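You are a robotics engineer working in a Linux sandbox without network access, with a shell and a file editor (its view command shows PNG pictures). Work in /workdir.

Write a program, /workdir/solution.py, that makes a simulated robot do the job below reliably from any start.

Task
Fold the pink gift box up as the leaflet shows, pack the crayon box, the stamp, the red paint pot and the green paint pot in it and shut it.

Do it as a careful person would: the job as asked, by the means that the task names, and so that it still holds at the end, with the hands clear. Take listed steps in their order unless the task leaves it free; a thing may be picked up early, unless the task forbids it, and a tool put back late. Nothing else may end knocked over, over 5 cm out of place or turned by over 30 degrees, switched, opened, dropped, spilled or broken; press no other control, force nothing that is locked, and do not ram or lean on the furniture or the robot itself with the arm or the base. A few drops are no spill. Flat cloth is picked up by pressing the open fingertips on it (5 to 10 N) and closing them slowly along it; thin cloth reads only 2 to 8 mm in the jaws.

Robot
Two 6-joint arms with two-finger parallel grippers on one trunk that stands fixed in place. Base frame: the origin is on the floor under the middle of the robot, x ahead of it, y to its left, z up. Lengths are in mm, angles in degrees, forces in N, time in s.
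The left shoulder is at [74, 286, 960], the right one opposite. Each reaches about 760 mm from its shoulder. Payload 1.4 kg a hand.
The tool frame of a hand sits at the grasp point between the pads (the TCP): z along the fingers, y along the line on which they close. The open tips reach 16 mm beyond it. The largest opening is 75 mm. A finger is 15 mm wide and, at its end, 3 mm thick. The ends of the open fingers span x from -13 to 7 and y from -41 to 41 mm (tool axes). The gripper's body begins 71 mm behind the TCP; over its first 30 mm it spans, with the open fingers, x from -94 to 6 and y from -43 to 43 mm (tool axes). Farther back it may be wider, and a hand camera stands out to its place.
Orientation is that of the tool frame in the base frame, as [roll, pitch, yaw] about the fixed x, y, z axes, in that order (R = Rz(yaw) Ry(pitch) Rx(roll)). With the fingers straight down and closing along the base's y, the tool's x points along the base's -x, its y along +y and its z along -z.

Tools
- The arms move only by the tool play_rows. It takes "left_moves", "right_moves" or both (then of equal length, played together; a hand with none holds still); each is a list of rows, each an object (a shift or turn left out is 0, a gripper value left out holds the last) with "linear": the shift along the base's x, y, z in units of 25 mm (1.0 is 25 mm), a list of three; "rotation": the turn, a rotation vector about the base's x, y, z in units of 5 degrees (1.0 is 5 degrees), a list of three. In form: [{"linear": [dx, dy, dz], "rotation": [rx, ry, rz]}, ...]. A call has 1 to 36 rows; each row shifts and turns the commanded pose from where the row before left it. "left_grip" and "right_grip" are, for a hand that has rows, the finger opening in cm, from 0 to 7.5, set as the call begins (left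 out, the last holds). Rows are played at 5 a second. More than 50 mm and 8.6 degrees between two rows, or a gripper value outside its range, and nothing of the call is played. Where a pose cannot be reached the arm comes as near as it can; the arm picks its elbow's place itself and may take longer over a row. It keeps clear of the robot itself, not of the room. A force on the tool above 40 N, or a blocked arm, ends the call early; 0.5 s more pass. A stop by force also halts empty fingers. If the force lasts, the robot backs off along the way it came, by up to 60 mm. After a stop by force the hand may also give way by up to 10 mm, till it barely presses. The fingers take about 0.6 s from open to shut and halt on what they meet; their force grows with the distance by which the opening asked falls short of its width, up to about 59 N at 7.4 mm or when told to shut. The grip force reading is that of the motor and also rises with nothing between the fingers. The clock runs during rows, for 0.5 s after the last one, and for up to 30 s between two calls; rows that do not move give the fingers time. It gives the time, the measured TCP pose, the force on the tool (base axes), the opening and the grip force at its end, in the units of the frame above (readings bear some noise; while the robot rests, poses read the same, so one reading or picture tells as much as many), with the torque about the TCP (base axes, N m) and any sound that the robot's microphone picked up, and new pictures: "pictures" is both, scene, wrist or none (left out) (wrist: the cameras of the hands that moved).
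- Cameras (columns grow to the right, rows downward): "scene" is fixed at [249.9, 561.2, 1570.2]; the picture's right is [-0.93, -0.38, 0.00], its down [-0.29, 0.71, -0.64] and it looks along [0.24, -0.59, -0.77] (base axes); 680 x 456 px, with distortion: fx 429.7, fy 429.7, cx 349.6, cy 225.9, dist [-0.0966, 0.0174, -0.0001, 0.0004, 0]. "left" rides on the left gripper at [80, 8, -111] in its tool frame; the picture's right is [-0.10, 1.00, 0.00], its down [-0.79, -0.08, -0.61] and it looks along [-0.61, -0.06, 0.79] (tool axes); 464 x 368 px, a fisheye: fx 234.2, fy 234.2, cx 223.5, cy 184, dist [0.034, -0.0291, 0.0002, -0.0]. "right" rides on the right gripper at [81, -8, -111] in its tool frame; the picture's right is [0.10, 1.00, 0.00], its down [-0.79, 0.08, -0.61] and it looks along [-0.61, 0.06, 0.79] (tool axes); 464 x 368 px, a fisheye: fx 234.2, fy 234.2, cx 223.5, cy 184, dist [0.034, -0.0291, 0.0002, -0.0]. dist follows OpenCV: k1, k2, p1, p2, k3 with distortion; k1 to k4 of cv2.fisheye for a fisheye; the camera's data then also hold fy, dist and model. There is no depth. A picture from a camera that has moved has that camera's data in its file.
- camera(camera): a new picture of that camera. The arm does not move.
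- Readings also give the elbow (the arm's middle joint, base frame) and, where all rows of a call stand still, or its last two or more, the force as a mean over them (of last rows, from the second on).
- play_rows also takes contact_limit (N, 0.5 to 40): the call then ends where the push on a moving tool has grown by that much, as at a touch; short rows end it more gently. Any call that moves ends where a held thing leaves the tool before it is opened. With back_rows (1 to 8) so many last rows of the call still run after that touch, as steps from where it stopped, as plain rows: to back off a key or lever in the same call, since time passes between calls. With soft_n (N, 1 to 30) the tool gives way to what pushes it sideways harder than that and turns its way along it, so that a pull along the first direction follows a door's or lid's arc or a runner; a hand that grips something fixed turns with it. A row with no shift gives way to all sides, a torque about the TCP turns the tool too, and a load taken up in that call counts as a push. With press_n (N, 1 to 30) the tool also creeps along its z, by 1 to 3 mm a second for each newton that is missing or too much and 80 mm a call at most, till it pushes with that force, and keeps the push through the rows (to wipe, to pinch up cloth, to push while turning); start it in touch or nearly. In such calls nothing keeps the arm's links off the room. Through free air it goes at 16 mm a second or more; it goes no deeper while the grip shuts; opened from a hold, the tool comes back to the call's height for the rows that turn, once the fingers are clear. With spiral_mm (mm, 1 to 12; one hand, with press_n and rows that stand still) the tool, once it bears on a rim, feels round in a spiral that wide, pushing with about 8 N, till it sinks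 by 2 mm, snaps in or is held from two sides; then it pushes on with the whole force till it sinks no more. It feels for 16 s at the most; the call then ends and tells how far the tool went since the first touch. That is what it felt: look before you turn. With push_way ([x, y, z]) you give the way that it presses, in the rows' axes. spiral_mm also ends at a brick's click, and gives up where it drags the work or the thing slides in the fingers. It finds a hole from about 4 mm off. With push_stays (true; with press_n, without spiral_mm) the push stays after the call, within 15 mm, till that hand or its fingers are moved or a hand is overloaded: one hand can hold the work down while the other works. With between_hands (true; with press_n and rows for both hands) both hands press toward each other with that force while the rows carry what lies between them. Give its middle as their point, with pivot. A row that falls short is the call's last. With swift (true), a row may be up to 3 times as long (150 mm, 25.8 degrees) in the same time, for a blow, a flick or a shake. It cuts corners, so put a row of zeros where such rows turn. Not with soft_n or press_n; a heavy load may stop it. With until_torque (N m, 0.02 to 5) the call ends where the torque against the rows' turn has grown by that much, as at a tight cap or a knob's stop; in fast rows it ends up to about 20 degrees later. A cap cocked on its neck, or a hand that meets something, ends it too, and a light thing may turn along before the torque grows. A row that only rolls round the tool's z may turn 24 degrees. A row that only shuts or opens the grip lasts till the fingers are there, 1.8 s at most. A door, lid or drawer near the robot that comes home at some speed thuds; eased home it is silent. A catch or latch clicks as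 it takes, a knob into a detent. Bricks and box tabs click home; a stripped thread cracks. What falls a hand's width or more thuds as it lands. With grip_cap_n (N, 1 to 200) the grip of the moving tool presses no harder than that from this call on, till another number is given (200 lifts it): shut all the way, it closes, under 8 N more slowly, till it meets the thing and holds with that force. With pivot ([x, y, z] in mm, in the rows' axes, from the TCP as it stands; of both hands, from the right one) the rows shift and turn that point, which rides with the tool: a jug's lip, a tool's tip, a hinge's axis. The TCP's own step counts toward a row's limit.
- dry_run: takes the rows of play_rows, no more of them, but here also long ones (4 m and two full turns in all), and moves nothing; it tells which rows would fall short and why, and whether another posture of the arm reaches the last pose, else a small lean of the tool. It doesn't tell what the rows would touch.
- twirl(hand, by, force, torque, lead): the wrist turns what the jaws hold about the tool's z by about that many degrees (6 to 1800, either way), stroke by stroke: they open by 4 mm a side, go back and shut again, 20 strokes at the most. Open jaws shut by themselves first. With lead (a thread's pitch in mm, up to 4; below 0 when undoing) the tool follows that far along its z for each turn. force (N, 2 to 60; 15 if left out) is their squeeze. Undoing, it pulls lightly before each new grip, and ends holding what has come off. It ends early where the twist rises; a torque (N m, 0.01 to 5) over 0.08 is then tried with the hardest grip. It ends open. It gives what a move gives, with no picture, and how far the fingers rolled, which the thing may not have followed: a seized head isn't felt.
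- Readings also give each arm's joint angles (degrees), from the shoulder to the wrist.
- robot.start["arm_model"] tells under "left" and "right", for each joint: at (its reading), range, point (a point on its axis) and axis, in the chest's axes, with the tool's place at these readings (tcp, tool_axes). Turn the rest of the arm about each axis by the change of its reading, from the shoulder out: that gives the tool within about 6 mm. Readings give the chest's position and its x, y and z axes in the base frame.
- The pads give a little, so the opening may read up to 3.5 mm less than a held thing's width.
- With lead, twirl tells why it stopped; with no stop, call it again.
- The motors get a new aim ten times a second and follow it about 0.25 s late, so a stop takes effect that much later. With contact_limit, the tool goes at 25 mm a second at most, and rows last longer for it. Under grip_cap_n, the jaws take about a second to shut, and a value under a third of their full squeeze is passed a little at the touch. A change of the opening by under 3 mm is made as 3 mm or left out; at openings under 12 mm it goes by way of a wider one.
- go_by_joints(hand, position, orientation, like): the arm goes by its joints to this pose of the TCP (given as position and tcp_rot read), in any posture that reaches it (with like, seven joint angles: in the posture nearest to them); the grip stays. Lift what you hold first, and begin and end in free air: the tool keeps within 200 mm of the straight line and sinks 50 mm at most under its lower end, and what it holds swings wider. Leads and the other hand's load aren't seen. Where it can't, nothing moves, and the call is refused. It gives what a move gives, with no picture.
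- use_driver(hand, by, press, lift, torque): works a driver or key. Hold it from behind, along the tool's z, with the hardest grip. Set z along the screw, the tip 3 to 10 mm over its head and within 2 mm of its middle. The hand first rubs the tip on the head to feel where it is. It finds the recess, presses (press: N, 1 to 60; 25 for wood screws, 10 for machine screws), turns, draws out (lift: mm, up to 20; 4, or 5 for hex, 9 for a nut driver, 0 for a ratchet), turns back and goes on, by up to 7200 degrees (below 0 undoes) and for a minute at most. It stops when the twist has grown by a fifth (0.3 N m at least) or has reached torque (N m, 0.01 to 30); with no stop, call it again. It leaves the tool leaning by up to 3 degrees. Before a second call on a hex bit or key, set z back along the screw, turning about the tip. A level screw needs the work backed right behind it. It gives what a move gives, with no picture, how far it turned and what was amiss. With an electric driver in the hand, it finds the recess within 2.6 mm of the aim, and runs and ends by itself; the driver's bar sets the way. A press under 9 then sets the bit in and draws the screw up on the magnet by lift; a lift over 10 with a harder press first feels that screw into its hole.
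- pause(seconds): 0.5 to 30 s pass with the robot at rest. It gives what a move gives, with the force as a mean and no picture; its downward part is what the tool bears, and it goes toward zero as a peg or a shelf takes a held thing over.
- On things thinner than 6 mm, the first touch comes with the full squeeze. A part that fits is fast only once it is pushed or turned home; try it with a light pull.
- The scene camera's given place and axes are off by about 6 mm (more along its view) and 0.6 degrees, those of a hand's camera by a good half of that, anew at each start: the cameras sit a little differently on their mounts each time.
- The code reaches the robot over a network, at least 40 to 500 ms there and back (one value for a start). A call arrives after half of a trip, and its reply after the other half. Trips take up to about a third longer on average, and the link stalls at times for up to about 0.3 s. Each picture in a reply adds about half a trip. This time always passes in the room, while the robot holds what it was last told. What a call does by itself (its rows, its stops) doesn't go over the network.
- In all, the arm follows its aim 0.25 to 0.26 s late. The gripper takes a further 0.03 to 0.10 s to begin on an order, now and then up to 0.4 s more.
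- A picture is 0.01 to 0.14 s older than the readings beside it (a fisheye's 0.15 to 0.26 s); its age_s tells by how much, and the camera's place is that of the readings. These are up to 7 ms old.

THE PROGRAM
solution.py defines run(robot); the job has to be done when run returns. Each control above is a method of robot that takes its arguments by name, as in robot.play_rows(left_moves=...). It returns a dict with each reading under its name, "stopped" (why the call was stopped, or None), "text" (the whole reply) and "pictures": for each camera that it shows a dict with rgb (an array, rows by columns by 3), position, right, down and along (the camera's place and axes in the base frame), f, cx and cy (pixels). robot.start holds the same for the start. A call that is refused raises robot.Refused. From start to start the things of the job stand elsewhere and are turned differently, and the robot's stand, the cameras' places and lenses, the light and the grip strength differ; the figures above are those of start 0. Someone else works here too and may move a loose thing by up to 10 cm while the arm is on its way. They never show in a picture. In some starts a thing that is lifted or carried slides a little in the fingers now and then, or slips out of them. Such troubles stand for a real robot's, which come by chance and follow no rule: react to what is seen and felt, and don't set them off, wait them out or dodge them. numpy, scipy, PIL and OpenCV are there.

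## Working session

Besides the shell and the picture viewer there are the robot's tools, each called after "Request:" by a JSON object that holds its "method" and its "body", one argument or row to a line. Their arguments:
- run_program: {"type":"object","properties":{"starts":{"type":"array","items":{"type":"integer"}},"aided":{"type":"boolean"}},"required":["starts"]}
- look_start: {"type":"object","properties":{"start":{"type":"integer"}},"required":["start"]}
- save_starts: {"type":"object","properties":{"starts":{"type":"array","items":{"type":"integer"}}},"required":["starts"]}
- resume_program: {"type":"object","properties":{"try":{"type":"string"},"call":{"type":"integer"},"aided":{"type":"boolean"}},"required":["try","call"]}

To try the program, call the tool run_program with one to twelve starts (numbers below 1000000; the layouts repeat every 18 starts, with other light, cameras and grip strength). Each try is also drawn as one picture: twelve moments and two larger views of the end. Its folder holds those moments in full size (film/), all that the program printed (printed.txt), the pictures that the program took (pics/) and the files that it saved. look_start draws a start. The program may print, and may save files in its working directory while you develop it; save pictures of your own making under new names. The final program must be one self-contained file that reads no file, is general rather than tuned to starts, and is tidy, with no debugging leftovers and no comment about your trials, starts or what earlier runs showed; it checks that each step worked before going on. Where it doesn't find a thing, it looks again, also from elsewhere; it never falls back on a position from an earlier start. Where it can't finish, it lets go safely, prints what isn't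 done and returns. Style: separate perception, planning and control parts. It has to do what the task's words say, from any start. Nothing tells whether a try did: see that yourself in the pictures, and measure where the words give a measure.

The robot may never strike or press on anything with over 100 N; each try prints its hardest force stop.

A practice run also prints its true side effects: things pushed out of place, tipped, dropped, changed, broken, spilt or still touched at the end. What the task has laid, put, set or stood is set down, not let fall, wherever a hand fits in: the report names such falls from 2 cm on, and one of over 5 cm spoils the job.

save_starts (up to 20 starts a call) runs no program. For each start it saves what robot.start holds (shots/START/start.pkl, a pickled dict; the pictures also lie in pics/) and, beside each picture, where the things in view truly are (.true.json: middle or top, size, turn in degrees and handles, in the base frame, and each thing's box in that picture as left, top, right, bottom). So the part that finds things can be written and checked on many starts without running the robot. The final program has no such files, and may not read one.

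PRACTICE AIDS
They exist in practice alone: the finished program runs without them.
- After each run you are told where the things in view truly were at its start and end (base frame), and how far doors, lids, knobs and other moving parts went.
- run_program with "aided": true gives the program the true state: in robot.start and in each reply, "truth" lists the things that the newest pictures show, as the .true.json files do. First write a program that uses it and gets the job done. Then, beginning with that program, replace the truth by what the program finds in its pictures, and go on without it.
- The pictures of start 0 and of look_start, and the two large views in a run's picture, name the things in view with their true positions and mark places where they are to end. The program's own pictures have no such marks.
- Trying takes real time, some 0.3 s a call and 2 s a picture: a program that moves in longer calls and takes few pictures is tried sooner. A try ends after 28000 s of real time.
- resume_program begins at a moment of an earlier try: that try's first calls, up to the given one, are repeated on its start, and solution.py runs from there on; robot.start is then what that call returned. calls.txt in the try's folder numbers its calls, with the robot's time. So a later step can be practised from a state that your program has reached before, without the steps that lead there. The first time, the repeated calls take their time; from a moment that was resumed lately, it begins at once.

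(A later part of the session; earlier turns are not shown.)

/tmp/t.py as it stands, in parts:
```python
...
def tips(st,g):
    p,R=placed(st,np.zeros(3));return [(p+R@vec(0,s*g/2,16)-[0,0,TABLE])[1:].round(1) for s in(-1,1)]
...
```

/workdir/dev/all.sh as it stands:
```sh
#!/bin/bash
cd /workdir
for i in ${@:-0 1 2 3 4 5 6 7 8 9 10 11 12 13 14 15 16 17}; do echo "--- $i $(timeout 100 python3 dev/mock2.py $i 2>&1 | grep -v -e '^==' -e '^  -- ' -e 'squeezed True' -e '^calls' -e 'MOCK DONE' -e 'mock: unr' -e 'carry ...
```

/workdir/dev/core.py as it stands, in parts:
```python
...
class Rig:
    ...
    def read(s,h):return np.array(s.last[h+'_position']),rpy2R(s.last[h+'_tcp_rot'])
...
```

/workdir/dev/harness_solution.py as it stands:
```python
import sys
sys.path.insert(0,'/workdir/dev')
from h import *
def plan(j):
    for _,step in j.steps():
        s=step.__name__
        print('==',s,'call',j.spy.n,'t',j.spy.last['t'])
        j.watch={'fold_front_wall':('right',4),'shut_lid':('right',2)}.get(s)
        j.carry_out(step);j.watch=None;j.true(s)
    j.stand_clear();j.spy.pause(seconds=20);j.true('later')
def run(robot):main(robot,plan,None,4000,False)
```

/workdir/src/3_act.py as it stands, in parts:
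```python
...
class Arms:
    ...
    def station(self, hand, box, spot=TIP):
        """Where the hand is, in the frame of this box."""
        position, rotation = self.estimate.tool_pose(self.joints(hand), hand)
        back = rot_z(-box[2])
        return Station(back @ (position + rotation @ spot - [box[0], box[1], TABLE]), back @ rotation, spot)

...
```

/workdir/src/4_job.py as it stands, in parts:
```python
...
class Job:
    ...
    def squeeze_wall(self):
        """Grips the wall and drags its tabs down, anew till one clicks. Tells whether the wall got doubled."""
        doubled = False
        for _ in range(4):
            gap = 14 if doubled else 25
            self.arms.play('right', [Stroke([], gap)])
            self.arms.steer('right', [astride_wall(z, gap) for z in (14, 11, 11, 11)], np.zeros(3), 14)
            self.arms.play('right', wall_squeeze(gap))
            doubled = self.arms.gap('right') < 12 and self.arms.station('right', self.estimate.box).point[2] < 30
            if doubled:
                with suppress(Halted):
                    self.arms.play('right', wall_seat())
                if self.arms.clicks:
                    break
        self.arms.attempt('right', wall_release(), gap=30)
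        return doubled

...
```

```bash
cd /workdir; cat src/0_head.py; cat src/1_see.py
```

```text
"""Folds the pink gift box, packs the four goods into it and shuts it.

Lengths are in mm, angles in degrees, forces in N. A pose is (position, rotation matrix).
The box frame has its origin on the table under the middle of the box's floor, Y toward the
roll-over front wall and Z up. A panel's angle is 0 when flat and 90 when in its final place.
"""
import re
from collections import namedtuple
from contextlib import suppress

import cv2
import numpy as np
from scipy.optimize import least_squares

TABLE = 740.0
CARD = 2.6
UP = np.array([0.0, 0.0, 1.0])
HANDS = ('left', 'right')


class Trouble(Exception):
    """A step of the job could not be done."""


# ======================================================================================
# Geometry: rotations, the arms, the blank and the goods
# ======================================================================================

def vec(*values):
    return np.array(values, float)


def unit(v):
    return v / (np.linalg.norm(v, axis=-1, keepdims=True) + 1e-12)


def cos_sin(angle):
    return vec(np.cos(np.radians(angle)), np.sin(np.radians(angle)))


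def wrap(angle, period=360):
    return (angle + period / 2) % period - period / 2


def turn(rotation_vector):
    return cv2.Rodrigues(np.radians(np.array(rotation_vector, float)))[0]


def turn_of(rotation):
    """The rotation vector of a rotation matrix."""
    skew = (rotation - rotation.T)[[2, 0, 1], [1, 2, 0]] / 2
    sine, cosine = np.linalg.norm(skew), (np.trace(rotation) - 1) / 2
    if cosine < -0.99:
        return np.degrees(cv2.Rodrigues(rotation)[0].ravel())
    return unit(skew) * np.degrees(np.arctan2(sine, cosine))


def rot_x(angle):
    return turn([angle, 0, 0])


def rot_y(angle):
    return turn([0, angle, 0])


def rot_z(angle):
    return turn([0, 0, angle])


JOINT_LOW = vec(-148, -88, 2, -88, 2, -118)
JOINT_HIGH = vec(173, 118, 175, 88, 178, 118)
JOINT_STIFFNESS = vec(80, 80, 80, 10, 10, 10)       # N m / rad
WRIST_TO_TCP = vec(44, 0, 166.3)


def mirror(hand):
    return 1 if hand == 'left' else -1


def other_hand(hand):
    return 'right' if hand == 'left' else 'left'


def shoulder(hand):
    return vec(60, 300 * mirror(hand), 960)


def arm_chain(q, hand):
    """A point on each joint's axis, the axes, and the tool's pose."""
    side = mirror(hand)
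    frame = rot_z(-side * q[0])
    points = [shoulder(hand), shoulder(hand) + frame @ vec(20, 0, 0)]
    axes = [-side * UP] + [frame[:, 1]] * 3
    for angle, link in zip(q[1:4], (vec(0, 0, 264), vec(-60, 0, 245), vec(0, 0, 74))):
        frame = frame @ rot_y(angle)
        points.append(points[-1] + frame @ link)
    axes.append(-side * frame[:, 0])
    frame = frame @ rot_x(-side * (q[4] - 90)) @ rot_z(-side * q[5])
    axes.append(-side * frame[:, 2])
    points.append(points[-1])
    return np.array(points), np.array(axes), (points[-1] + frame @ WRIST_TO_TCP, frame)


def forward(q, hand):
    return arm_chain(q, hand)[2]


def inverse(pose, hand):
    """Joint angles, elbow up. A pose beyond reach gives those of the stretched arm."""
    side = mirror(hand)
    wrist = pose[0] - pose[1] @ WRIST_TO_TCP - shoulder(hand)
    heading = np.degrees(np.arctan2(wrist[1], wrist[0]))
    frame, wrist = rot_z(-heading) @ pose[1], rot_z(-heading) @ wrist
    swing = -np.degrees(np.arcsin(np.clip(frame[1, 2], -1, 1)))
    pitch = np.degrees(np.arctan2(frame[0, 2], frame[2, 2])) % 360
    rest = (rot_y(pitch) @ rot_x(swing)).T @ frame
    roll = np.degrees(np.arctan2(rest[1, 0], rest[0, 0]))
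    x, _, z = wrist - rot_y(pitch) @ vec(0, 0, 74) - vec(20, 0, 0)
    upper, lower = 264, np.hypot(245, 60)
    bend = np.arccos(np.clip((x * x + z * z - upper ** 2 - lower ** 2) / (2 * upper * lower), -1, 1))
    lift = np.degrees(np.arctan2(x, z) - np.arctan2(lower * np.sin(bend), upper + lower * np.cos(bend)))
    elbow = np.degrees(bend) + 13.76
    return vec(-side * heading, lift, elbow, pitch - lift - elbow, 90 - side * swing, -side * roll)


# Balls (x, y, z, radius) that enclose the hand, and the corners of the trunk's platform.
HAND_BALLS = np.array([[80, 0, -111, 22], [-75, 25, -86, 22], [-75, -25, -86, 22], [-10, 40, -75, 22],
                       [-10, -40, -75, 22], [-44, 0, -130, 35], [-44, 0, -170, 45], [0, 0, 0, 12]])
PLATFORM = vec(-65, -430, 780), vec(160, 430, 852)


def joint_margin(pose, hand):
    """Degrees left to the nearest joint limit or a stretched elbow, or mm left to the trunk."""
    q, balls = inverse(pose, hand), pose[0] + HAND_BALLS[:, :3] @ pose[1].T
    clearance = np.linalg.norm(balls - np.clip(balls, *PLATFORM), axis=1) - HAND_BALLS[:, 3]
    return min((q - JOINT_LOW).min(), (JOINT_HIGH - q).min(), q[2] - 24, clearance.min())


def lever_arms(q, hand, point):
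    """How the point moves (m) for each radian of each joint."""
    points, axes, _ = arm_chain(q, hand)
    return np.cross(axes, point - points) / 1000


def gravity_torques(q, hand):
    points, axes, (_, frame) = arm_chain(q, hand)
    centres = [(points[1] + points[2]) / 2, (points[2] + points[3]) / 2, (points[3] + points[4]) / 2,
               points[4] + frame @ vec(0, 0, 15), points[4] + frame @ vec(12, 0, 75)]
    torques = np.zeros(6)
    for link, (mass, centre) in enumerate(zip((1.5, 1.0, 0.45, 0.4, 0.7), centres), 2):
        torques[:link] -= 9.81e-3 * mass * np.cross(axes, centre - points)[:link, 2]
    return torques


# Hinges: parent, a point on the crease and the direction away from the parent, all in the flat blank.
# Names ending in - and + lie toward -X and +X.
HINGES = {
    'front': (None, (0, 76.5), (0, 1)),
    'top': ('front', (0, 121.3), (0, 1)),
    'inner': ('top', (0, 128.4), (0, 1)),
    'back': (None, (0, -76.6), (0, -1)),
    'lid': ('back', (0, -121.6), (0, -1)),
    'flap': ('lid', (0, -264.7), (0, -1)),
    'side-': (None, (-86.5, 0), (-1, 0)),
    'side+': (None, (86.5, 0), (1, 0)),
    'front ear-': ('side-', (-109, 73.3), (0, 1)),
    'front ear+': ('side+', (109, 73.3), (0, 1)),
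    'back ear-': ('side-', (-109, -73.3), (0, -1)),
    'back ear+': ('side+', (109, -73.3), (0, -1)),
    'wing-': ('lid', (-82, -205), (-1, 0)),
    'wing+': ('lid', (82, -205), (1, 0)),
}
PANELS = list(HINGES)


def blank_pieces():
    """Convex pieces of the blank: panel, corners, and for each edge c (cut), f (fold) or - (unused)."""
    def across(wide, y0, narrow, y1):
        return [(wide, y0), (narrow, y1), (-narrow, y1), (-wide, y0)]

    pieces = [(None, across(86.5, -76.6, 86.5, 76.5), 'ffff'),
              ('front', across(88, 76.5, 88, 121.3), 'cfc-'),
              ('top', across(86, 121.3, 84, 128.4), '----'),
              ('inner', across(83.7, 128.4, 81.5, 170.2), 'cccf'),
              ('back', across(87, -76.6, 87, -121.6), 'cfc-'),
              ('lid', across(82, -121.6, 82, -264.7), 'fff-'),
              ('flap', across(77, -264.7, 65, -300.5), 'ccc-')]
    halves = [('inner', [(30, 170.2), (32, 173.2), (63, 173.2), (65, 170.2)], '-c--'),
              ('side', [(86.5, -73.3), (131.8, -73.3), (131.8, 73.3), (86.5, 73.3)], 'fcf-'),
              ('front ear', [(89.5, 73.3), (129.5, 73.3), (129.5, 112), (119.5, 130.4), (89.5, 130.4)], '-cccc'),
              ('back ear', [(89.5, -73.3), (129.5, -73.3), (129.5, -106.5), (119.5, -125.3), (89.5, -125.3)],
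               '-cccc'),
              ('wing', [(82, -128), (95, -132.5), (104, -141.5), (118.8, -167), (118.8, -243), (82, -256)],
               'ccccc-')]
    for name, corners, kinds in halves:
        for sign, mark in ((-1, '-'), (1, '+')):
            pieces.append((name if name in HINGES else name + mark, [(sign * x, y) for x, y in corners], kinds))
    return pieces


def panel_frames(angles):
    """For the floor and then each panel, the rotation and shift from the flat blank into the box frame."""
    frames = {None: (np.eye(3), UP * CARD / 2)}
    for (name, (parent, point, out)), angle in zip(HINGES.items(), angles):
        point, fold = vec(*point, 0), turn(angle * vec(out[1], -out[0], 0))
        rotation, shift = frames[parent]
        frames[name] = (rotation @ fold, shift + rotation @ (point - fold @ point))
    return np.array([f[0] for f in frames.values()]), np.array([f[1] for f in frames.values()])


def panel_point(name, flat, angles):
    """Where a point of the flat blank lies in the box frame, given some panels' angles by name."""
    rotations, shifts = panel_frames([angles.get(panel, 0) for panel in PANELS])
    index = PANELS.index(name) + 1
    return rotations[index] @ vec(*flat) + shifts[index]


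class Blank:
    """Points along the blank's edges, and the pieces that can hide them."""

    def __init__(self):
        index = {name: i for i, name in enumerate([None] + PANELS)}
        pieces = blank_pieces()
        self.piece_frame = np.array([index[piece[0]] for piece in pieces])
        self.borders = np.zeros((len(pieces), 6, 3))
        samples = []
        for i, (name, corners, kinds) in enumerate(pieces):
            corners = np.array(corners, float)
            for k, (a, b) in enumerate(zip(corners, np.roll(corners, -1, 0))):
                length, along = np.linalg.norm(b - a), unit(b - a)
                out = vec(along[1], -along[0])
                out *= np.sign(out @ (a - corners.mean(0)))
                self.borders[i, k] = [*out, out @ a]
                if kinds[k] != '-' and length > 10:
                    for s in np.linspace(4, length - 4, max(1, int(length / 6))):
                        samples.append([index[name], *(a + s * along), *out, kinds[k] == 'c', 0])
        samples += [[0, sign * x, 69, 0, 1, 1, 1] for sign in (-1, 1) for x in range(33, 64, 5)]
        samples = np.array(samples)
        self.frame = samples[:, 0].astype(int)
        self.point = np.pad(samples[:, 1:3], ((0, 0), (0, 1)))
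        self.out = np.pad(samples[:, 3:5], ((0, 0), (0, 1)))
        self.cut, self.slot = samples[:, 5] > 0, samples[:, 6] > 0
        carried = np.zeros((len(index), len(PANELS)), bool)
        for j, name in enumerate(PANELS):
            carried[j + 1] = carried[index[HINGES[name][0]]]
            carried[j + 1, j] = True
        self.rides_on = carried[self.frame]

    def first_hit(self, rotations, shifts, eye, targets):
        """Where the ray from the eye to each target first meets the card, as a share of its length."""
        rotations, shifts = rotations[self.piece_frame], shifts[self.piece_frame]
        start = np.einsum('pij,pi->pj', rotations, eye - shifts)
        ray = (targets - eye) @ rotations
        share = -start[:, None, 2] / (ray[..., 2] + 1e-9)
        hit = start[:, None, :2] + share[..., None] * ray[..., :2]
        outside = hit @ self.borders[..., :2].transpose(0, 2, 1) - self.borders[:, None, :, 2]
        return np.where((outside.max(-1) <= 0.3) & (share > 0), share, np.inf).min(0)


BLANK = Blank()

# What is packed, in this order: its size, the turn after which it looks the same (0 if round), the colours of its
# top's rim and middle and how well they must match, the fingertips' height on it, the hand's lean toward its camera
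# and its place in the box.
Good = namedtuple('Good', 'length width height period rim middle match grip lean place')
GOODS = {'crayon box': Good(95, 52, 18, 180, 'yellow', 'yellow', 0.85, 5, 0, (0, -33)),
         'stamp': Good(40, 40, 21, 90, 'wood', 'red', 1.05, 6, 15, (0, 27)),
         'red paint pot': Good(38, 38, 31, 0, 'red', 'white', 1.05, 12, 15, (49, 27)),
         'green paint pot': Good(38, 38, 31, 0, 'green', 'white', 1.05, 12, 15, (-49, 27))}
# A pot that has fallen over shows as a lump of its colour, and is taken lower down.
TOPPLED = {name: GOODS[name]._replace(length=41, width=41, height=17, rim=colour, middle=colour, grip=5)
           for name, colour in (('green paint pot', 'green'), ('red paint pot', 'deep red'))}
BOARD = 8.0

# A good as it is seen, with its foot and its yaw in the base frame.
Thing = namedtuple('Thing', 'good place yaw')


def in_box(place, box):
    return rot_z(-box[2])[:2, :2] @ (place[:2] - box[:2])


def on_table(place, box):
    return box[:2] + rot_z(box[2])[:2, :2] @ place


# ======================================================================================
# Perception
# ======================================================================================

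FINGERTIP = vec(7, 2, 16)       # the corner of a finger that its camera sees; y is counted from the pad


def camera_mount(hand):
    side = mirror(hand)
    u, _, v = np.linalg.svd(np.array([[-0.098 * side, -0.787, -0.609], [0.995, -0.078 * side, -0.06 * side],
                                      [0, -0.612, 0.791]]))
    return vec(80, 8 * side, -111), u @ v


def sample(image, pixels, outside=np.nan):
    """The image's values at these pixels."""
    flat = pixels.reshape(-1, 2).astype(np.float32)
    padded = np.pad(flat, ((0, -len(flat) % 512 or 512), (0, 0))).reshape(-1, 512, 2)
    values = cv2.remap(image, padded, None, cv2.INTER_LINEAR, borderMode=cv2.BORDER_CONSTANT,
                       borderValue=(outside,) * 3)
    return values.reshape(-1, *image.shape[2:])[:len(flat)].reshape(*pixels.shape[:-1], *image.shape[2:])


def disc(size):
    return cv2.getStructuringElement(cv2.MORPH_ELLIPSE, (size, size))


class View:
    """One picture, with its lens, its place and the colour measures that are read from it."""

    def __init__(self, picture):
        self.fisheye = picture['model'] == 'fisheye'
        self.k = np.array(picture['dist'], float)
        self.focal, self.centre = vec(picture['f'], picture['fy']), vec(picture['cx'], picture['cy'])
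        u, _, v = np.linalg.svd(np.column_stack([picture['right'], picture['down'], picture['along']]))
        self.eye, self.axes = np.array(picture['position'], float), u @ v
        self.rgb = cv2.GaussianBlur(np.asarray(picture['rgb'], np.float32), (0, 0), 0.7)
        self.value = self.rgb.max(-1)
        magenta = self.rgb[..., 0] + self.rgb[..., 2] - 2 * self.rgb[..., 1]
        smooth = cv2.GaussianBlur(magenta, (0, 0), 1.2)
        grey = (smooth > -0.08 * self.value - 3) & (smooth < 0.24 * self.value + 5)
        dark = (grey & (self.value < 0.42 * np.percentile(self.value, 90))).astype(np.uint8)
        robot = cv2.dilate(cv2.morphologyEx(dark, cv2.MORPH_OPEN, disc(9)), disc(17)) & dark
        self.hidden = cv2.dilate(robot, disc(5)) > 0
        self.magenta = np.where(self.hidden, np.nan, magenta).astype(np.float32)
        pink = np.clip((magenta / (self.value + 60) - 0.04) / 0.08, 0, 1)
        self.pink = cv2.GaussianBlur(np.where(self.hidden, 0, 2 * pink - 1).astype(np.float32), (0, 0), 2)

    def lens(self, points):
        """Pixels of points given in the camera's axes."""
        k = self.k
        if self.fisheye:
            radius = np.hypot(points[..., 0], points[..., 1]) + 1e-9
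            angle = np.arctan2(radius, points[..., 2])
            bent = np.where(angle > 1.3, 9, angle * np.polyval([*k[::-1], 1], angle * angle))
            return points[..., :2] * (bent / radius)[..., None] * self.focal + self.centre
< truncated lines 343-424 >
...e, far = (sample(view.magenta, centre + k * reach) for k in (-1, 0, 1))
        rim, line = np.minimum(near, far), self.line[:, None]
        response = np.where(line, (near + far) / 2 - middle, near - far)
        clear = np.where(line, (rim > 15) & (rim - middle > 0.2 * (rim + 20)),
                         (near > 12) & (near - far > 0.45 * (abs(near) + abs(far) + 20)))
        away = abs(offsets) / span[:, None]
        merit = np.where(clear & (away <= 1), response * (1 - 0.4 * away ** 2), 0)
        best = merit.argmax(1)
        peak = np.where(clear & (abs(offsets - offsets[best][:, None]) < 2.1), response, 0)
        weight = np.maximum(peak - 0.7 * peak.max(1, keepdims=True), 0)
        return (weight @ offsets / (weight.sum(1) + 1e-9), merit.max(1) > 0,
                np.isfinite(response[:, len(offsets) // 2]))

    def coverage(self, view):
        """The length (pixels) of the picture's edges that this outline accounts for, less what it shows in vain."""
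        error, found, in_sight = self.measure(view, 3.0)
        ends = (self.pixel + self.normal * error[:, None])[:, None] + self.tangent[:, None] * [[-3], [3]]
        canvas = np.zeros(view.value.shape, np.float32)
        close, exact = found & (abs(error) < 2), found & (abs(error) < 1)
        for chosen, worth in ((~found, -0.4), (found, 0.6), (close, 0.85), (exact, 1)):
            cv2.polylines(canvas, ends[chosen & in_sight].round().astype(np.int32), False, worth, 4)
        return canvas.sum() / 5

    def slopes(self, view):
        """How each point's pixel moves with the camera's pose, and with the box's pose and its angles."""
        def about(origin):
            return np.radians(np.cross(self.point - origin, self.across))

        columns = [self.across[:, 0], self.across[:, 1], about(self.origin)[:, 2]]
        for j, (_, point, out) in enumerate(HINGES.values()):
            rotation = self.rotations[j + 1]
            swing = about(rotation @ vec(*point, 0) + self.shifts[j + 1]) @ rotation @ vec(out[1], -out[0], 0)
            columns.append(swing * self.rides_on[:, j])
        scale = self.scale[:, None]
        return -np.hstack([self.across, about(view.eye)]) * scale, np.column_stack(columns) * scale


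def search_box(view, box, angles, reach, swing, fine=False):
    """The box's place within reach and swing that best parts pink from not pink, and how well it does."""
    outline = Outline(view, box, angles, slice(None, None, 2))
    point, across = outline.point[~outline.line] - outline.origin, outline.across[~outline.line]
    step = 4 if fine else 10
    grid = np.arange(-np.ceil(reach / step), np.ceil(reach / step) + 1) * step
    shifts = np.stack(np.meshgrid(grid, grid, [0]), -1).reshape(-1, 1, 3)
    best = (-np.inf, box)
    for yaw in np.arange(-np.ceil(swing * 3 / step), np.ceil(swing * 3 / step) + 1) * step / 3:
        inside, outside = (
            sample(view.pink, view.project((point + k * step * across) @ rot_z(yaw).T + outline.origin + shifts), 0)
            for k in (-1, 1))
        score = (np.minimum(inside, -outside) + 0.5 * (inside - outside)).sum(1) / (2 * len(point))
        score -= 0.02 * ((shifts[:, 0] ** 2).sum(1) / reach ** 2 + (yaw / swing) ** 2)
        if score.max() > best[0]:
            best = (score.max(), box + [*shifts[score.argmax(), 0, :2], yaw])
    return best if fine else search_box(view, best[1], angles, 10, 3, True)


class Estimate:
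    """A Kalman filter over both arms' errors, the box's place (x, y, yaw) and its panels' angles."""

    ARM = {'left': slice(0, 30), 'right': slice(30, 60)}
    BOX, ANGLES, SHAPE, SLOP = slice(60, 63), slice(63, 77), slice(60, 77), slice(77, 83)

    def __init__(self):
        self.mean = np.zeros(83)
        self.cov = np.diag(np.r_[np.ones(60), 400, 400, 16, np.full(14, 0.1), np.ones(6)])
        self.tip_errors = {hand: [] for hand in HANDS}
        self.unsure = {}

    @property
    def box(self):
        return self.mean[self.BOX].copy()

    def angle(self, name):
        return self.mean[self.ANGLES][PANELS.index(name)]

    def tool_pose(self, q, hand):
        position, rotation = erring_pose(self.mean[self.ARM[hand]], q, hand, gravity_torques(q, hand))
        return position + rotation @ np.median(self.tip_errors[hand] or [np.zeros(3)], 0), rotation

    def _reset(self, index, value, spread):
        self.mean[index], self.cov[index, :], self.cov[:, index] = value, 0, 0
        self.cov[index, index] = spread ** 2

    def box_moved(self, spread, to=None):
        """The box may have shifted by about this much, from where it was or from where it was taken to."""
        if to is not None:
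            self.mean[self.BOX] = to
        self.cov[self.BOX, self.BOX] += np.diag([spread, spread, spread / 3]) ** 2

    def panel_moved(self, name, guess, low=None, high=None, spread=4):
        """The panel should now stand at about guess; with low and high, the next views search that range."""
        self._reset(63 + PANELS.index(name), guess, spread)
        if low is not None:
            self.unsure[name,] = np.arange(low, high + 1, 2.0)[:, None]

    def panels_moved(self, names, choices):
        """These panels stand at one of these sets of angles, most likely the first. The next views choose."""
        for name, guess in zip(names, choices[0]):
            self.panel_moved(name, guess)
        self.unsure[names] = np.array(choices, float)

    def _place_camera(self, view, state, q, hand, torques):
        """Puts the view where this state has it, and tells how its pose changes with the arm's errors."""
        place, axes = camera_mount(hand)

        def camera(errors):
            position, rotation = erring_pose(errors, q, hand, torques)
            return position + rotation @ place, rotation @ axes

        errors = state[self.ARM[hand]]
        eye, frame = camera(errors)
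        view.eye, view.axes = eye + state[self.SLOP][:3], turn(state[self.SLOP][3:]) @ frame
        nudged = [camera(errors + 0.01 * nudge) for nudge in np.eye(30)]
        return np.array([[*(e - eye), *turn_of(f @ frame.T)] for e, f in nudged]).T / 0.01

    def locate(self, view, hand, q):
        """Puts a hand camera's view where the arm's estimated errors have it."""
        self._place_camera(view, self.mean * (np.arange(83) < 77), q, hand, gravity_torques(q, hand))
        return view

    def _fit(self, view, state, arm, chosen, spans):
        """Moves the state until the chosen edges fit the view. Gives it with its covariance."""
        prior = np.linalg.inv(self.cov)
        for span in spans:
            camera_slopes = self._place_camera(view, state, *arm)
            outline = Outline(view, state[self.BOX], state[self.ANGLES], chosen)
            error, found, _ = outline.measure(view, span)
            by_camera, by_shape = outline.slopes(view)
            slopes = np.zeros((len(error), len(state)))
            slopes[:, self.ARM[arm[1]]], slopes[:, self.SLOP] = by_camera @ camera_slopes, by_camera
            slopes[:, self.SHAPE] = by_shape
            step = np.zeros(len(state))
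            for loose in (span, span / 2.5, span / 5):
                misfit = (error - slopes @ step) / max(loose, 0.8)
                weight = found / (1 + misfit ** 2) ** 2 / (1 + outline.scale ** 2 + (span / 4) ** 2)
                information = prior + slopes.T @ (slopes * weight[:, None])
                step = np.linalg.solve(information, slopes.T @ (weight * error) - prior @ (state - self.mean))
            state = state + step
        self._place_camera(view, state, *arm)
        return state, np.linalg.inv(information)

    @staticmethod
    def _support(view, box, angles, chosen, span):
        """How many of the chosen edge points are found, and how many are in sight."""
        error, found, in_sight = Outline(view, box, angles, chosen).measure(view, span)
        return (found * in_sight * (1 - 0.5 * (error / span) ** 2)).sum(), in_sight.sum()

    def _scan(self, view, state, names):
        """The best supported choice of angles for some panels, or None where the view doesn't show them.

        A panel can mimic the edges behind it, so a choice far from the guess must also explain more of the picture.
        """
        index = [PANELS.index(name) for name in names]
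        own, shapes = BLANK.rides_on[:, index].any(1), np.tile(state[self.ANGLES], (len(self.unsure[names]), 1))
        shapes[:, index] = self.unsure[names]
        off = abs(shapes - self.mean[self.ANGLES])[:, index].max(1)
        support = np.array([self._support(view, state[self.BOX], shape, own, 3.0) for shape in shapes])
        merit = support @ [1, -0.3] - off / 30
        best = max(np.argmax(np.where(off < 15, merit, -np.inf)), np.argmax(merit),
                   key=lambda i: Outline(view, state[self.BOX], shapes[i], own | self._steady()).coverage(view))
        return shapes[best, index] if merit[best] > 3 else None

    def _steady(self):
        return ~BLANK.rides_on[:, [PANELS.index(name) for names in self.unsure for name in names]].any(1)

    def _match(self, view, arm):
        """The state that fits the view's steady edges, and the share of them that it explains."""
        state, own = self.mean.copy(), self.ARM[arm[1]]
        camera_slopes = self._place_camera(view, state, *arm)
        doubt = np.sqrt(np.diag(camera_slopes @ self.cov[own, own] @ camera_slopes.T)[3:].sum() * 25
                        + np.diag(self.cov)[self.BOX] @ [0.5, 0.5, 4])
        spans = (10, 6, 4, 3)
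        if doubt > 6:
            state[self.BOX] = search_box(view, self.box, state[self.ANGLES], min(3 * doubt, 140), min(doubt, 30))[1]
            spans = (22, 16, 12) + spans
        state, _ = self._fit(view, state, arm, self._steady(), spans)
        found, in_sight = self._support(view, state[self.BOX], state[self.ANGLES], self._steady(), 2.5)
        return state, found / max(in_sight, 30)

    def absorb(self, view, hand, q, gap):
        """Takes in a hand camera's view. False, with the box left where it was, if the view does not show it."""
        tip_error = fingertip_error(view, hand, gap) if gap > 45 else None
        if tip_error is not None:
            self.tip_errors[hand].append(tip_error)
        for i, spread in enumerate((0.6, 0.6, 0.6, 0.12, 0.12, 0.12)):
            self._reset(77 + i, 0, spread)
        arm, cov = (q, hand, gravity_torques(q, hand)), self.cov.copy()
        state, share = self._match(view, arm)
        if share < 0.6:
            self.box_moved(35)
            elsewhere, its_share = self._match(view, arm)
            if its_share > max(0.65, share + 0.15):
                state, share = elsewhere, its_share
            else:
                self.cov = cov
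        if share < 0.45:
            return False
        self._place_camera(view, state, *arm)
        for names in sorted(self.unsure, key=lambda names: PANELS.index(names[0])):
            choice = self._scan(view, state, names)
            if choice is not None:
                del self.unsure[names]
                for name, angle in zip(names, choice):
                    state[63 + PANELS.index(name)] = angle
                    self.panel_moved(name, angle)
        self.mean, self.cov = self._fit(view, state, arm, self._steady(), (4, 3, 3))
        drift = np.r_[np.zeros(63), np.full(14, 0.1), np.zeros(6)]
        drift[self.ARM[hand]][:6] = (0.04 / ARM_SPREAD[0]) ** 2
        self.cov += np.diag(drift)
        return True


def plan_view(view, image, xs, ys, height, outside=0):
    """The image as it lies on a level plane this far above the table, with rows along x and columns along y."""
    x, y = np.meshgrid(xs, ys, indexing='ij')
    return sample(image, view.project(np.stack([x, y, np.full(x.shape, TABLE + height)], -1)), outside)


def table_edge(scene):
    """The x of the table's near edge: where the top's colour begins."""
    xs, ys = np.arange(150, 560, 3.0), np.arange(-100, 600, 5.0)
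    colours = np.log(plan_view(scene, scene.rgb, xs, ys, 0) + 8)
    top = np.median(colours[(plan_view(scene, scene.magenta, xs, ys, 0) < -8) & (xs[:, None] > 340)], 0)
    shade = (colours - top).mean(-1)
    alike = (np.linalg.norm(colours - top - shade[..., None], axis=-1) < 0.06) & (abs(shade) < 0.5)
    share = cv2.morphologyEx(alike.astype(np.uint8), cv2.MORPH_OPEN, disc(5)).mean(1)
    return xs[np.argmax(share > 0.05)]


# Hue and how far it may be off, least and most saturation, and brightness as a share of the picture's.
COLOURS = {'red': (0, 16, 0.5, 1, 0.4), 'deep red': (2, 12, 0.57, 1, 0.5), 'green': (130, 42, 0.36, 1, 0.2),
           'yellow': (51, 14, 0.42, 1, 0.6), 'wood': (28, 19, 0.17, 0.64, 0.6), 'white': (0, 180, 0, 0.3, 0.6)}
GLOSSY = 'yellow'       # a lamp's glare may bleach a part of it


def coloured(view, name):
    """For each pixel, how surely it shows this colour on a face that is turned up to the light."""
    hue, saturation, value = cv2.split(cv2.cvtColor(view.rgb, cv2.COLOR_RGB2HSV))
    middle, off, least, most, bright = COLOURS[name]
    lit = bright * np.percentile(value, 90)
    shows = (abs(wrap(hue - middle)) <= off) & (saturation >= least) & (saturation <= most)
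    if name == GLOSSY:
        glare = value > 0.93 * value.max()
        patches = cv2.connectedComponents(glare.astype(np.uint8))[1]
        shows |= np.isin(patches, patches[shows & glare])
    return shows * np.minimum(value / lit, 1).astype(np.float32) ** 2


def find_good(view, good, near, reach):
    """The thing, if it shows within reach of a place and at its level."""
    step = 1.5 if reach < 100 else 2.5
    half = int((good.length / 2 + 20) / step)
    grid = np.arange(-half - int(reach / step), half + int(reach / step) + 1) * step
    rim, middle = (plan_view(view, coloured(view, name), near[0] + grid, near[1] + grid, near[2] + good.height)
                   for name in (good.rim, good.middle))
    x, y = np.mgrid[-half:half + 1, -half:half + 1] * step

    def share(image, zone):
        return cv2.matchTemplate(image, (zone / zone.sum()).astype(np.float32), cv2.TM_CCORR)

    best = (good.match, None)
    for yaw in range(0, good.period or 1, 3 if reach < 100 else 10):
        along, across = (abs(x * axis[0] + y * axis[1]) for axis in (cos_sin(yaw), cos_sin(yaw + 90)))
        depth = np.minimum(good.length / 2 - along, good.width / 2 - across)
        band, core = 6, 13
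        if not good.period:
            depth, band, core = good.width / 2 - np.hypot(x, y), 4, 4.5
        on_rim, in_middle = share(rim, (depth >= 0) & (depth < band)), share(middle, depth >= core)
        beyond = share(rim, (depth < 0) & (depth > -6))
        score = (on_rim + in_middle - 0.6 * beyond) * (np.minimum(on_rim, in_middle) > 0.3)
        if score.max() > best[0]:
            i, j = np.unravel_index(score.argmax(), score.shape)
            best = (score.max(), Thing(good, near + [grid[i + half], grid[j + half], 0], yaw))
    return best[1]
```

```bash
cd /workdir; python3 - <<'E'
p='src/4_job.py';s=open(p).read()
a="            doubled = self.arms.gap('right') < 12 and self.arms.station('right', self.estimate.box).point[2] < 30\n"
b="""            tips = self.arms.station('right', self.estimate.box).point
            doubled = bool(self.arms.gap('right') < 12 and tips[2] < 30)
"""
assert a in s
open(p,'w').write(s.replace(a,b))
E
cat src/[0-9]_*.py | awk 'length>120{print NR": "length}'; cp dev/harness_solution.py solution.py; dev/all.sh 0 5 9 13; cat src/[0-9]_*.py > solution.py; python3 -m pyflakes solution.py 2>&1 | head; cp solution.py dev/solution_085.py; rm -rf dev/src_085; cp -r src dev/src_085
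```

```text
--- 0   carry yellow tool z [  6.  -0. -57.] margin 23 cmd 23
--- 5   carry yellow tool z [  5.9   1.1 -57. ] margin 16 cmd 16
--- 9    MARGIN left 1.3 [-50.2   0.    2.6] [ 26.7  72.2  44.7  86.7  81.7 -71.7]
  carry yellow tool z [  0.    0.  -57.3] margin 38 cmd 38
--- 13   carry yellow tool z [  8.8   1.7 -56.6] margin 15 cmd 15
python3.13: No module named pyflakes
```

Request:
{"method": "run_program", "body": {
  "starts": [130,131,132,133,134,135,136,137,138,139,140,141],
  "aided": false
}}

```text
start 130: the program ran to its end; ended at 968 s after 526 calls; force stops 0; side effects: none; picture: runs/085_start130/film.png
truly, at the start (base frame, mm): pink gift box middle [477.0, 191.0, 741.0], turned -156.0 degrees; crayon box middle [548.0, -262.0, 757.0], turned -86.0 degrees; pink gift box inside top [478.0, 189.0, 743.0], turned -156.0 degrees; stamp middle [384.0, -265.0, 758.0], turned -95.0 degrees; red paint pot middle [466.0, -226.0, 763.0], turned -109.0 degrees; green paint pot middle [467.0, -302.0, 763.0], turned -69.0 degrees; pink gift box right side middle [377.0, 146.0, 741.0], turned to 0.0 degrees (shut 90.0, open 0.0); pink gift box right back ear middle [418.0, 56.0, 741.0], turned to 0.0 degrees (shut 90.0, open 0.0); pink gift box right front ear middle [336.0, 238.0, 741.0], turned to -0.0 degrees (shut 90.0, open 0.0); pink gift box right lid wing middle [468.0, -29.0, 741.0], turned to 0.0 degrees (shut 90.0, open 0.0); pink gift box back wall middle [518.0, 100.0, 741.0], turned to -0.0 degrees (shut 90.0, open 0.0); pink gift box front wall middle [436.0, 281.0, 741.0], turned to -0.0 degrees (shut 90.0, open 0.0); pink gift box wall top middle [425.0, 305.0, 741.0], turned to -0.0 degrees (shut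 90.0, open 0.0); pink gift box inner wall middle [415.0, 328.0, 741.0], turned to 0.0 degrees (shut 90.0, open 0.0); pink gift box lid middle [557.0, 15.0, 741.0], turned to 0.0 degrees (shut 90.0, open 0.0); goods board middle [464.0, -264.0, 744.0], turned -89.0 degrees
truly, at the end (base frame, mm): pink gift box middle [362.0, 45.0, 741.0], turned -1.0 degrees; crayon box middle [367.0, 74.0, 752.0], turned 0.0 degrees; pink gift box inside top [362.0, 46.0, 743.0], turned -1.0 degrees; stamp middle [363.0, 16.0, 753.0], turned -90.0 degrees; pink gift box wall top middle [362.0, -29.0, 786.0], turned to 93.9 degrees (shut 90.0, open 0.0); pink gift box back wall middle [363.0, 122.0, 764.0], turned to 87.4 degrees (shut 90.0, open 0.0); pink gift box front wall middle [361.0, -32.0, 764.0], turned to 89.4 degrees (shut 90.0, open 0.0); pink gift box inner wall middle [362.0, -25.0, 764.0], turned to 85.2 degrees (shut 90.0, open 0.0); pink gift box lid flap middle [362.0, -21.0, 762.0], turned to 84.2 degrees (shut 90.0, open 0.0); pink gift box right back ear middle [424.0, 118.0, 764.0], turned to 89.4 degrees (shut 90.0, open 0.0); pink gift box left front ear middle [304.0, -28.0, 764.0], turned to 89.6 degrees (shut 90.0, open 0.0); pink gift box left back ear middle [302.0, 119.0, 764.0], turned to 89.4 degrees (shut 90.0, open 0.0); pink gift box lid middle [362.0, 52.0, 783.0], turned to 95.3 degrees (shut 90.0, open 0.0); pink gift box right lid wing middle [444.0, 49.0, 766.0], turned to 91.8 degrees (shut 90.0, open 0.0); pink gift box right side middle [449.0, 44.0, 764.0], turned to 89.8 degrees (shut 90.0, open 0.0); pink gift box left lid wing middle [281.0, 50.0, 766.0], turned to 91.9 degrees (shut 90.0, open 0.0)
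truly, parts that move: pink gift box right side turns from 90 (shut) to 0 (open) degrees: 0 at the start, 0 to 140.1 on the way, 89.8 at the end; pink gift box right back ear turns from 90 (shut) to 0 (open) degrees: 0 at the start, -12.1 to 166.3 on the way, 89.4 at the end; pink gift box right front ear turns from 90 (shut) to 0 (open) degrees: -0 at the start, -12.1 to 159.8 on the way, 89.6 at the end; pink gift box right lid wing turns from 90 (shut) to 0 (open) degrees: 0 at the start, 0 to 167.1 on the way, 91.8 at the end; pink gift box back wall turns from 90 (shut) to 0 (open) degrees: -0 at the start, -0.2 to 90.7 on the way, 87.4 at the end; pink gift box front wall turns from 90 (shut) to 0 (open) degrees: -0 at the start, -0.1 to 90.9 on the way, 89.4 at the end; pink gift box wall top turns from 90 (shut) to 0 (open) degrees: -0 at the start, -0 to 98.6 on the way, 93.9 at the end; pink gift box inner wall turns from 90 (shut) to 0 (open) degrees: 0 at the start, -0.4 to 108.3 on the way, 85.2 at the end
The box is folded, packed and shut.

start 131: the program ran to its end; ended at 818 s after 572 calls; force stops 0; side effects: none; picture: runs/085_start131/film.png
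truly, at the start (base frame, mm): pink gift box middle [498.0, 237.0, 741.0], turned -171.0 degrees; crayon box middle [598.0, -196.0, 757.0], turned -92.0 degrees; pink gift box inside top [499.0, 235.0, 743.0], turned -171.0 degrees; stamp middle [434.0, -183.0, 758.0], turned -101.0 degrees; red paint pot middle [519.0, -152.0, 763.0], turned -115.0 degrees; green paint pot middle [513.0, -228.0, 763.0], turned -75.0 degrees; pink gift box right back ear middle [406.0, 122.0, 741.0], turned to 0.0 degrees (shut 90.0, open 0.0); pink gift box right side middle [390.0, 219.0, 741.0], turned to 0.0 degrees (shut 90.0, open 0.0); pink gift box right lid wing middle [431.0, 27.0, 741.0], turned to 0.0 degrees (shut 90.0, open 0.0); goods board middle [513.0, -189.0, 744.0], turned -95.0 degrees; pink gift box lid flap middle [542.0, -43.0, 741.0], turned to 0.0 degrees (shut 90.0, open 0.0); pink gift box right front ear middle [375.0, 320.0, 741.0], turned to -0.0 degrees (shut 90.0, open 0.0); pink gift box back wall middle [514.0, 138.0, 741.0], turned to -0.0 degrees (shut 90.0, open 0.0); pink gift box lid middle [528.0, 46.0, 741.0], turned to 0.0 degrees (shut 90.0, open 0.0); pink gift box front wall middle [483.0, 335.0, 741.0], turned to -0.0 degrees (shut 90.0, open 0.0); pink gift box wall top middle [479.0, 360.0, 741.0], turned to -0.0 degrees (shut 90.0, open 0.0)
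truly, at the end (base frame, mm): pink gift box middle [369.0, 51.0, 741.0], turned -1.0 degrees; crayon box middle [369.0, 81.0, 752.0], turned -2.0 degrees; pink gift box inside top [369.0, 52.0, 743.0], turned -1.0 degrees; pink gift box wall top middle [367.0, -23.0, 786.0], turned to 91.8 degrees (shut 90.0, open 0.0); pink gift box front wall middle [367.0, -26.0, 764.0], turned to 89.4 degrees (shut 90.0, open 0.0); pink gift box back wall middle [371.0, 128.0, 764.0], turned to 87.4 degrees (shut 90.0, open 0.0); pink gift box inner wall middle [367.0, -19.0, 764.0], turned to 87.3 degrees (shut 90.0, open 0.0); pink gift box lid flap middle [367.0, -15.0, 762.0], turned to 84.3 degrees (shut 90.0, open 0.0); pink gift box left front ear middle [309.0, -21.0, 764.0], turned to 89.6 degrees (shut 90.0, open 0.0); pink gift box right back ear middle [432.0, 122.0, 764.0], turned to 89.4 degrees (shut 90.0, open 0.0); pink gift box left back ear middle [310.0, 126.0, 764.0], turned to 89.4 degrees (shut 90.0, open 0.0); pink gift box lid middle [369.0, 58.0, 783.0], turned to 95.3 degrees (shut 90.0, open 0.0); pink gift box left lid wing middle [287.0, 58.0, 766.0], turned to 90.1 degrees (shut 90.0, open 0.0); pink gift box left side middle [282.0, 53.0, 764.0], turned to 89.7 degrees (shut 90.0, open 0.0); pink gift box right lid wing middle [451.0, 53.0, 766.0], turned to 90.3 degrees (shut 90.0, open 0.0); pink gift box right side middle [455.0, 48.0, 764.0], turned to 90.2 degrees (shut 90.0, open 0.0)
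truly, parts that move: pink gift box right back ear turns from 90 (shut) to 0 (open) degrees: 0 at the start, -5 to 167.7 on the way, 89.4 at the end; pink gift box right side turns from 90 (shut) to 0 (open) degrees: 0 at the start, 0 to 136.7 on the way, 90.2 at the end; pink gift box right lid wing turns from 90 (shut) to 0 (open) degrees: 0 at the start, 0 to 167.4 on the way, 90.3 at the end; pink gift box lid flap turns from 90 (shut) to 0 (open) degrees: 0 at the start, 0 to 114.3 on the way, 84.3 at the end; pink gift box right front ear turns from 90 (shut) to 0 (open) degrees: -0 at the start, -5 to 158.8 on the way, 89.6 at the end; pink gift box back wall turns from 90 (shut) to 0 (open) degrees: -0 at the start, -0.1 to 90.7 on the way, 87.4 at the end; pink gift box lid turns from 90 (shut) to 0 (open) degrees: 0 at the start, -0.3 to 95.3 on the way, 95.3 at the end; pink gift box front wall turns from 90 (shut) to 0 (open) degrees: -0 at the start, -1.7 to 90.8 on the way, 89.4 at the end
The box is folded, packed and shut.

start 132: the program ran to its end; ended at 724 s after 529 calls; force stops 0; side effects: none; picture: runs/085_start132/film.png
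truly, at the start (base frame, mm): pink gift box middle [399.0, 164.0, 741.0], turned -148.0 degrees; crayon box middle [396.0, -259.0, 757.0], turned 100.0 degrees; pink gift box inside top [400.0, 162.0, 743.0], turned -148.0 degrees; stamp middle [560.0, -239.0, 758.0], turned 91.0 degrees; red paint pot middle [482.0, -287.0, 763.0], turned 77.0 degrees; green paint pot middle [473.0, -211.0, 763.0], turned 117.0 degrees; pink gift box right side middle [307.0, 105.0, 741.0], turned to 0.0 degrees (shut 90.0, open 0.0); pink gift box right back ear middle [360.0, 22.0, 741.0], turned to 0.0 degrees (shut 90.0, open 0.0); pink gift box right front ear middle [253.0, 191.0, 741.0], turned to -0.0 degrees (shut 90.0, open 0.0); pink gift box back wall middle [452.0, 80.0, 741.0], turned to -0.0 degrees (shut 90.0, open 0.0); pink gift box front wall middle [346.0, 248.0, 741.0], turned to -0.0 degrees (shut 90.0, open 0.0); pink gift box right lid wing middle [421.0, -55.0, 741.0], turned to 0.0 degrees (shut 90.0, open 0.0); pink gift box wall top middle [332.0, 269.0, 741.0], turned to -0.0 degrees (shut 90.0, open 0.0); pink gift box inner wall middle [318.0, 291.0, 741.0], turned to 0.0 degrees (shut 90.0, open 0.0); pink gift box lid middle [503.0, 1.0, 741.0], turned to 0.0 degrees (shut 90.0, open 0.0); pink gift box left side middle [491.0, 222.0, 741.0], turned to 0.0 degrees (shut 90.0, open 0.0)
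truly, at the end (base frame, mm): pink gift box middle [352.0, 52.0, 741.0], turned -1.0 degrees; crayon box middle [356.0, 84.0, 752.0], turned 180.0 degrees; pink gift box inside top [352.0, 54.0, 743.0], turned -1.0 degrees; stamp middle [352.0, 22.0, 753.0], turned 90.0 degrees; pink gift box wall top middle [351.0, -21.0, 787.0], turned to 89.7 degrees (shut 90.0, open 0.0); pink gift box front wall middle [351.0, -25.0, 764.0], turned to 89.4 degrees (shut 90.0, open 0.0); pink gift box inner wall middle [351.0, -17.0, 764.0], turned to 89.4 degrees (shut 90.0, open 0.0); pink gift box lid flap middle [351.0, -13.0, 762.0], turned to 84.3 degrees (shut 90.0, open 0.0); pink gift box back wall middle [353.0, 130.0, 764.0], turned to 87.4 degrees (shut 90.0, open 0.0); pink gift box left front ear middle [293.0, -20.0, 764.0], turned to 89.6 degrees (shut 90.0, open 0.0); pink gift box right back ear middle [413.0, 125.0, 764.0], turned to 89.4 degrees (shut 90.0, open 0.0); pink gift box left back ear middle [292.0, 127.0, 764.0], turned to 89.4 degrees (shut 90.0, open 0.0); pink gift box lid middle [352.0, 59.0, 783.0], turned to 95.3 degrees (shut 90.0, open 0.0); pink gift box right side middle [438.0, 51.0, 764.0], turned to 90.9 degrees (shut 90.0, open 0.0); pink gift box right lid wing middle [433.0, 56.0, 766.0], turned to 91.4 degrees (shut 90.0, open 0.0); pink gift box left lid wing middle [270.0, 58.0, 766.0], turned to 90.9 degrees (shut 90.0, open 0.0)
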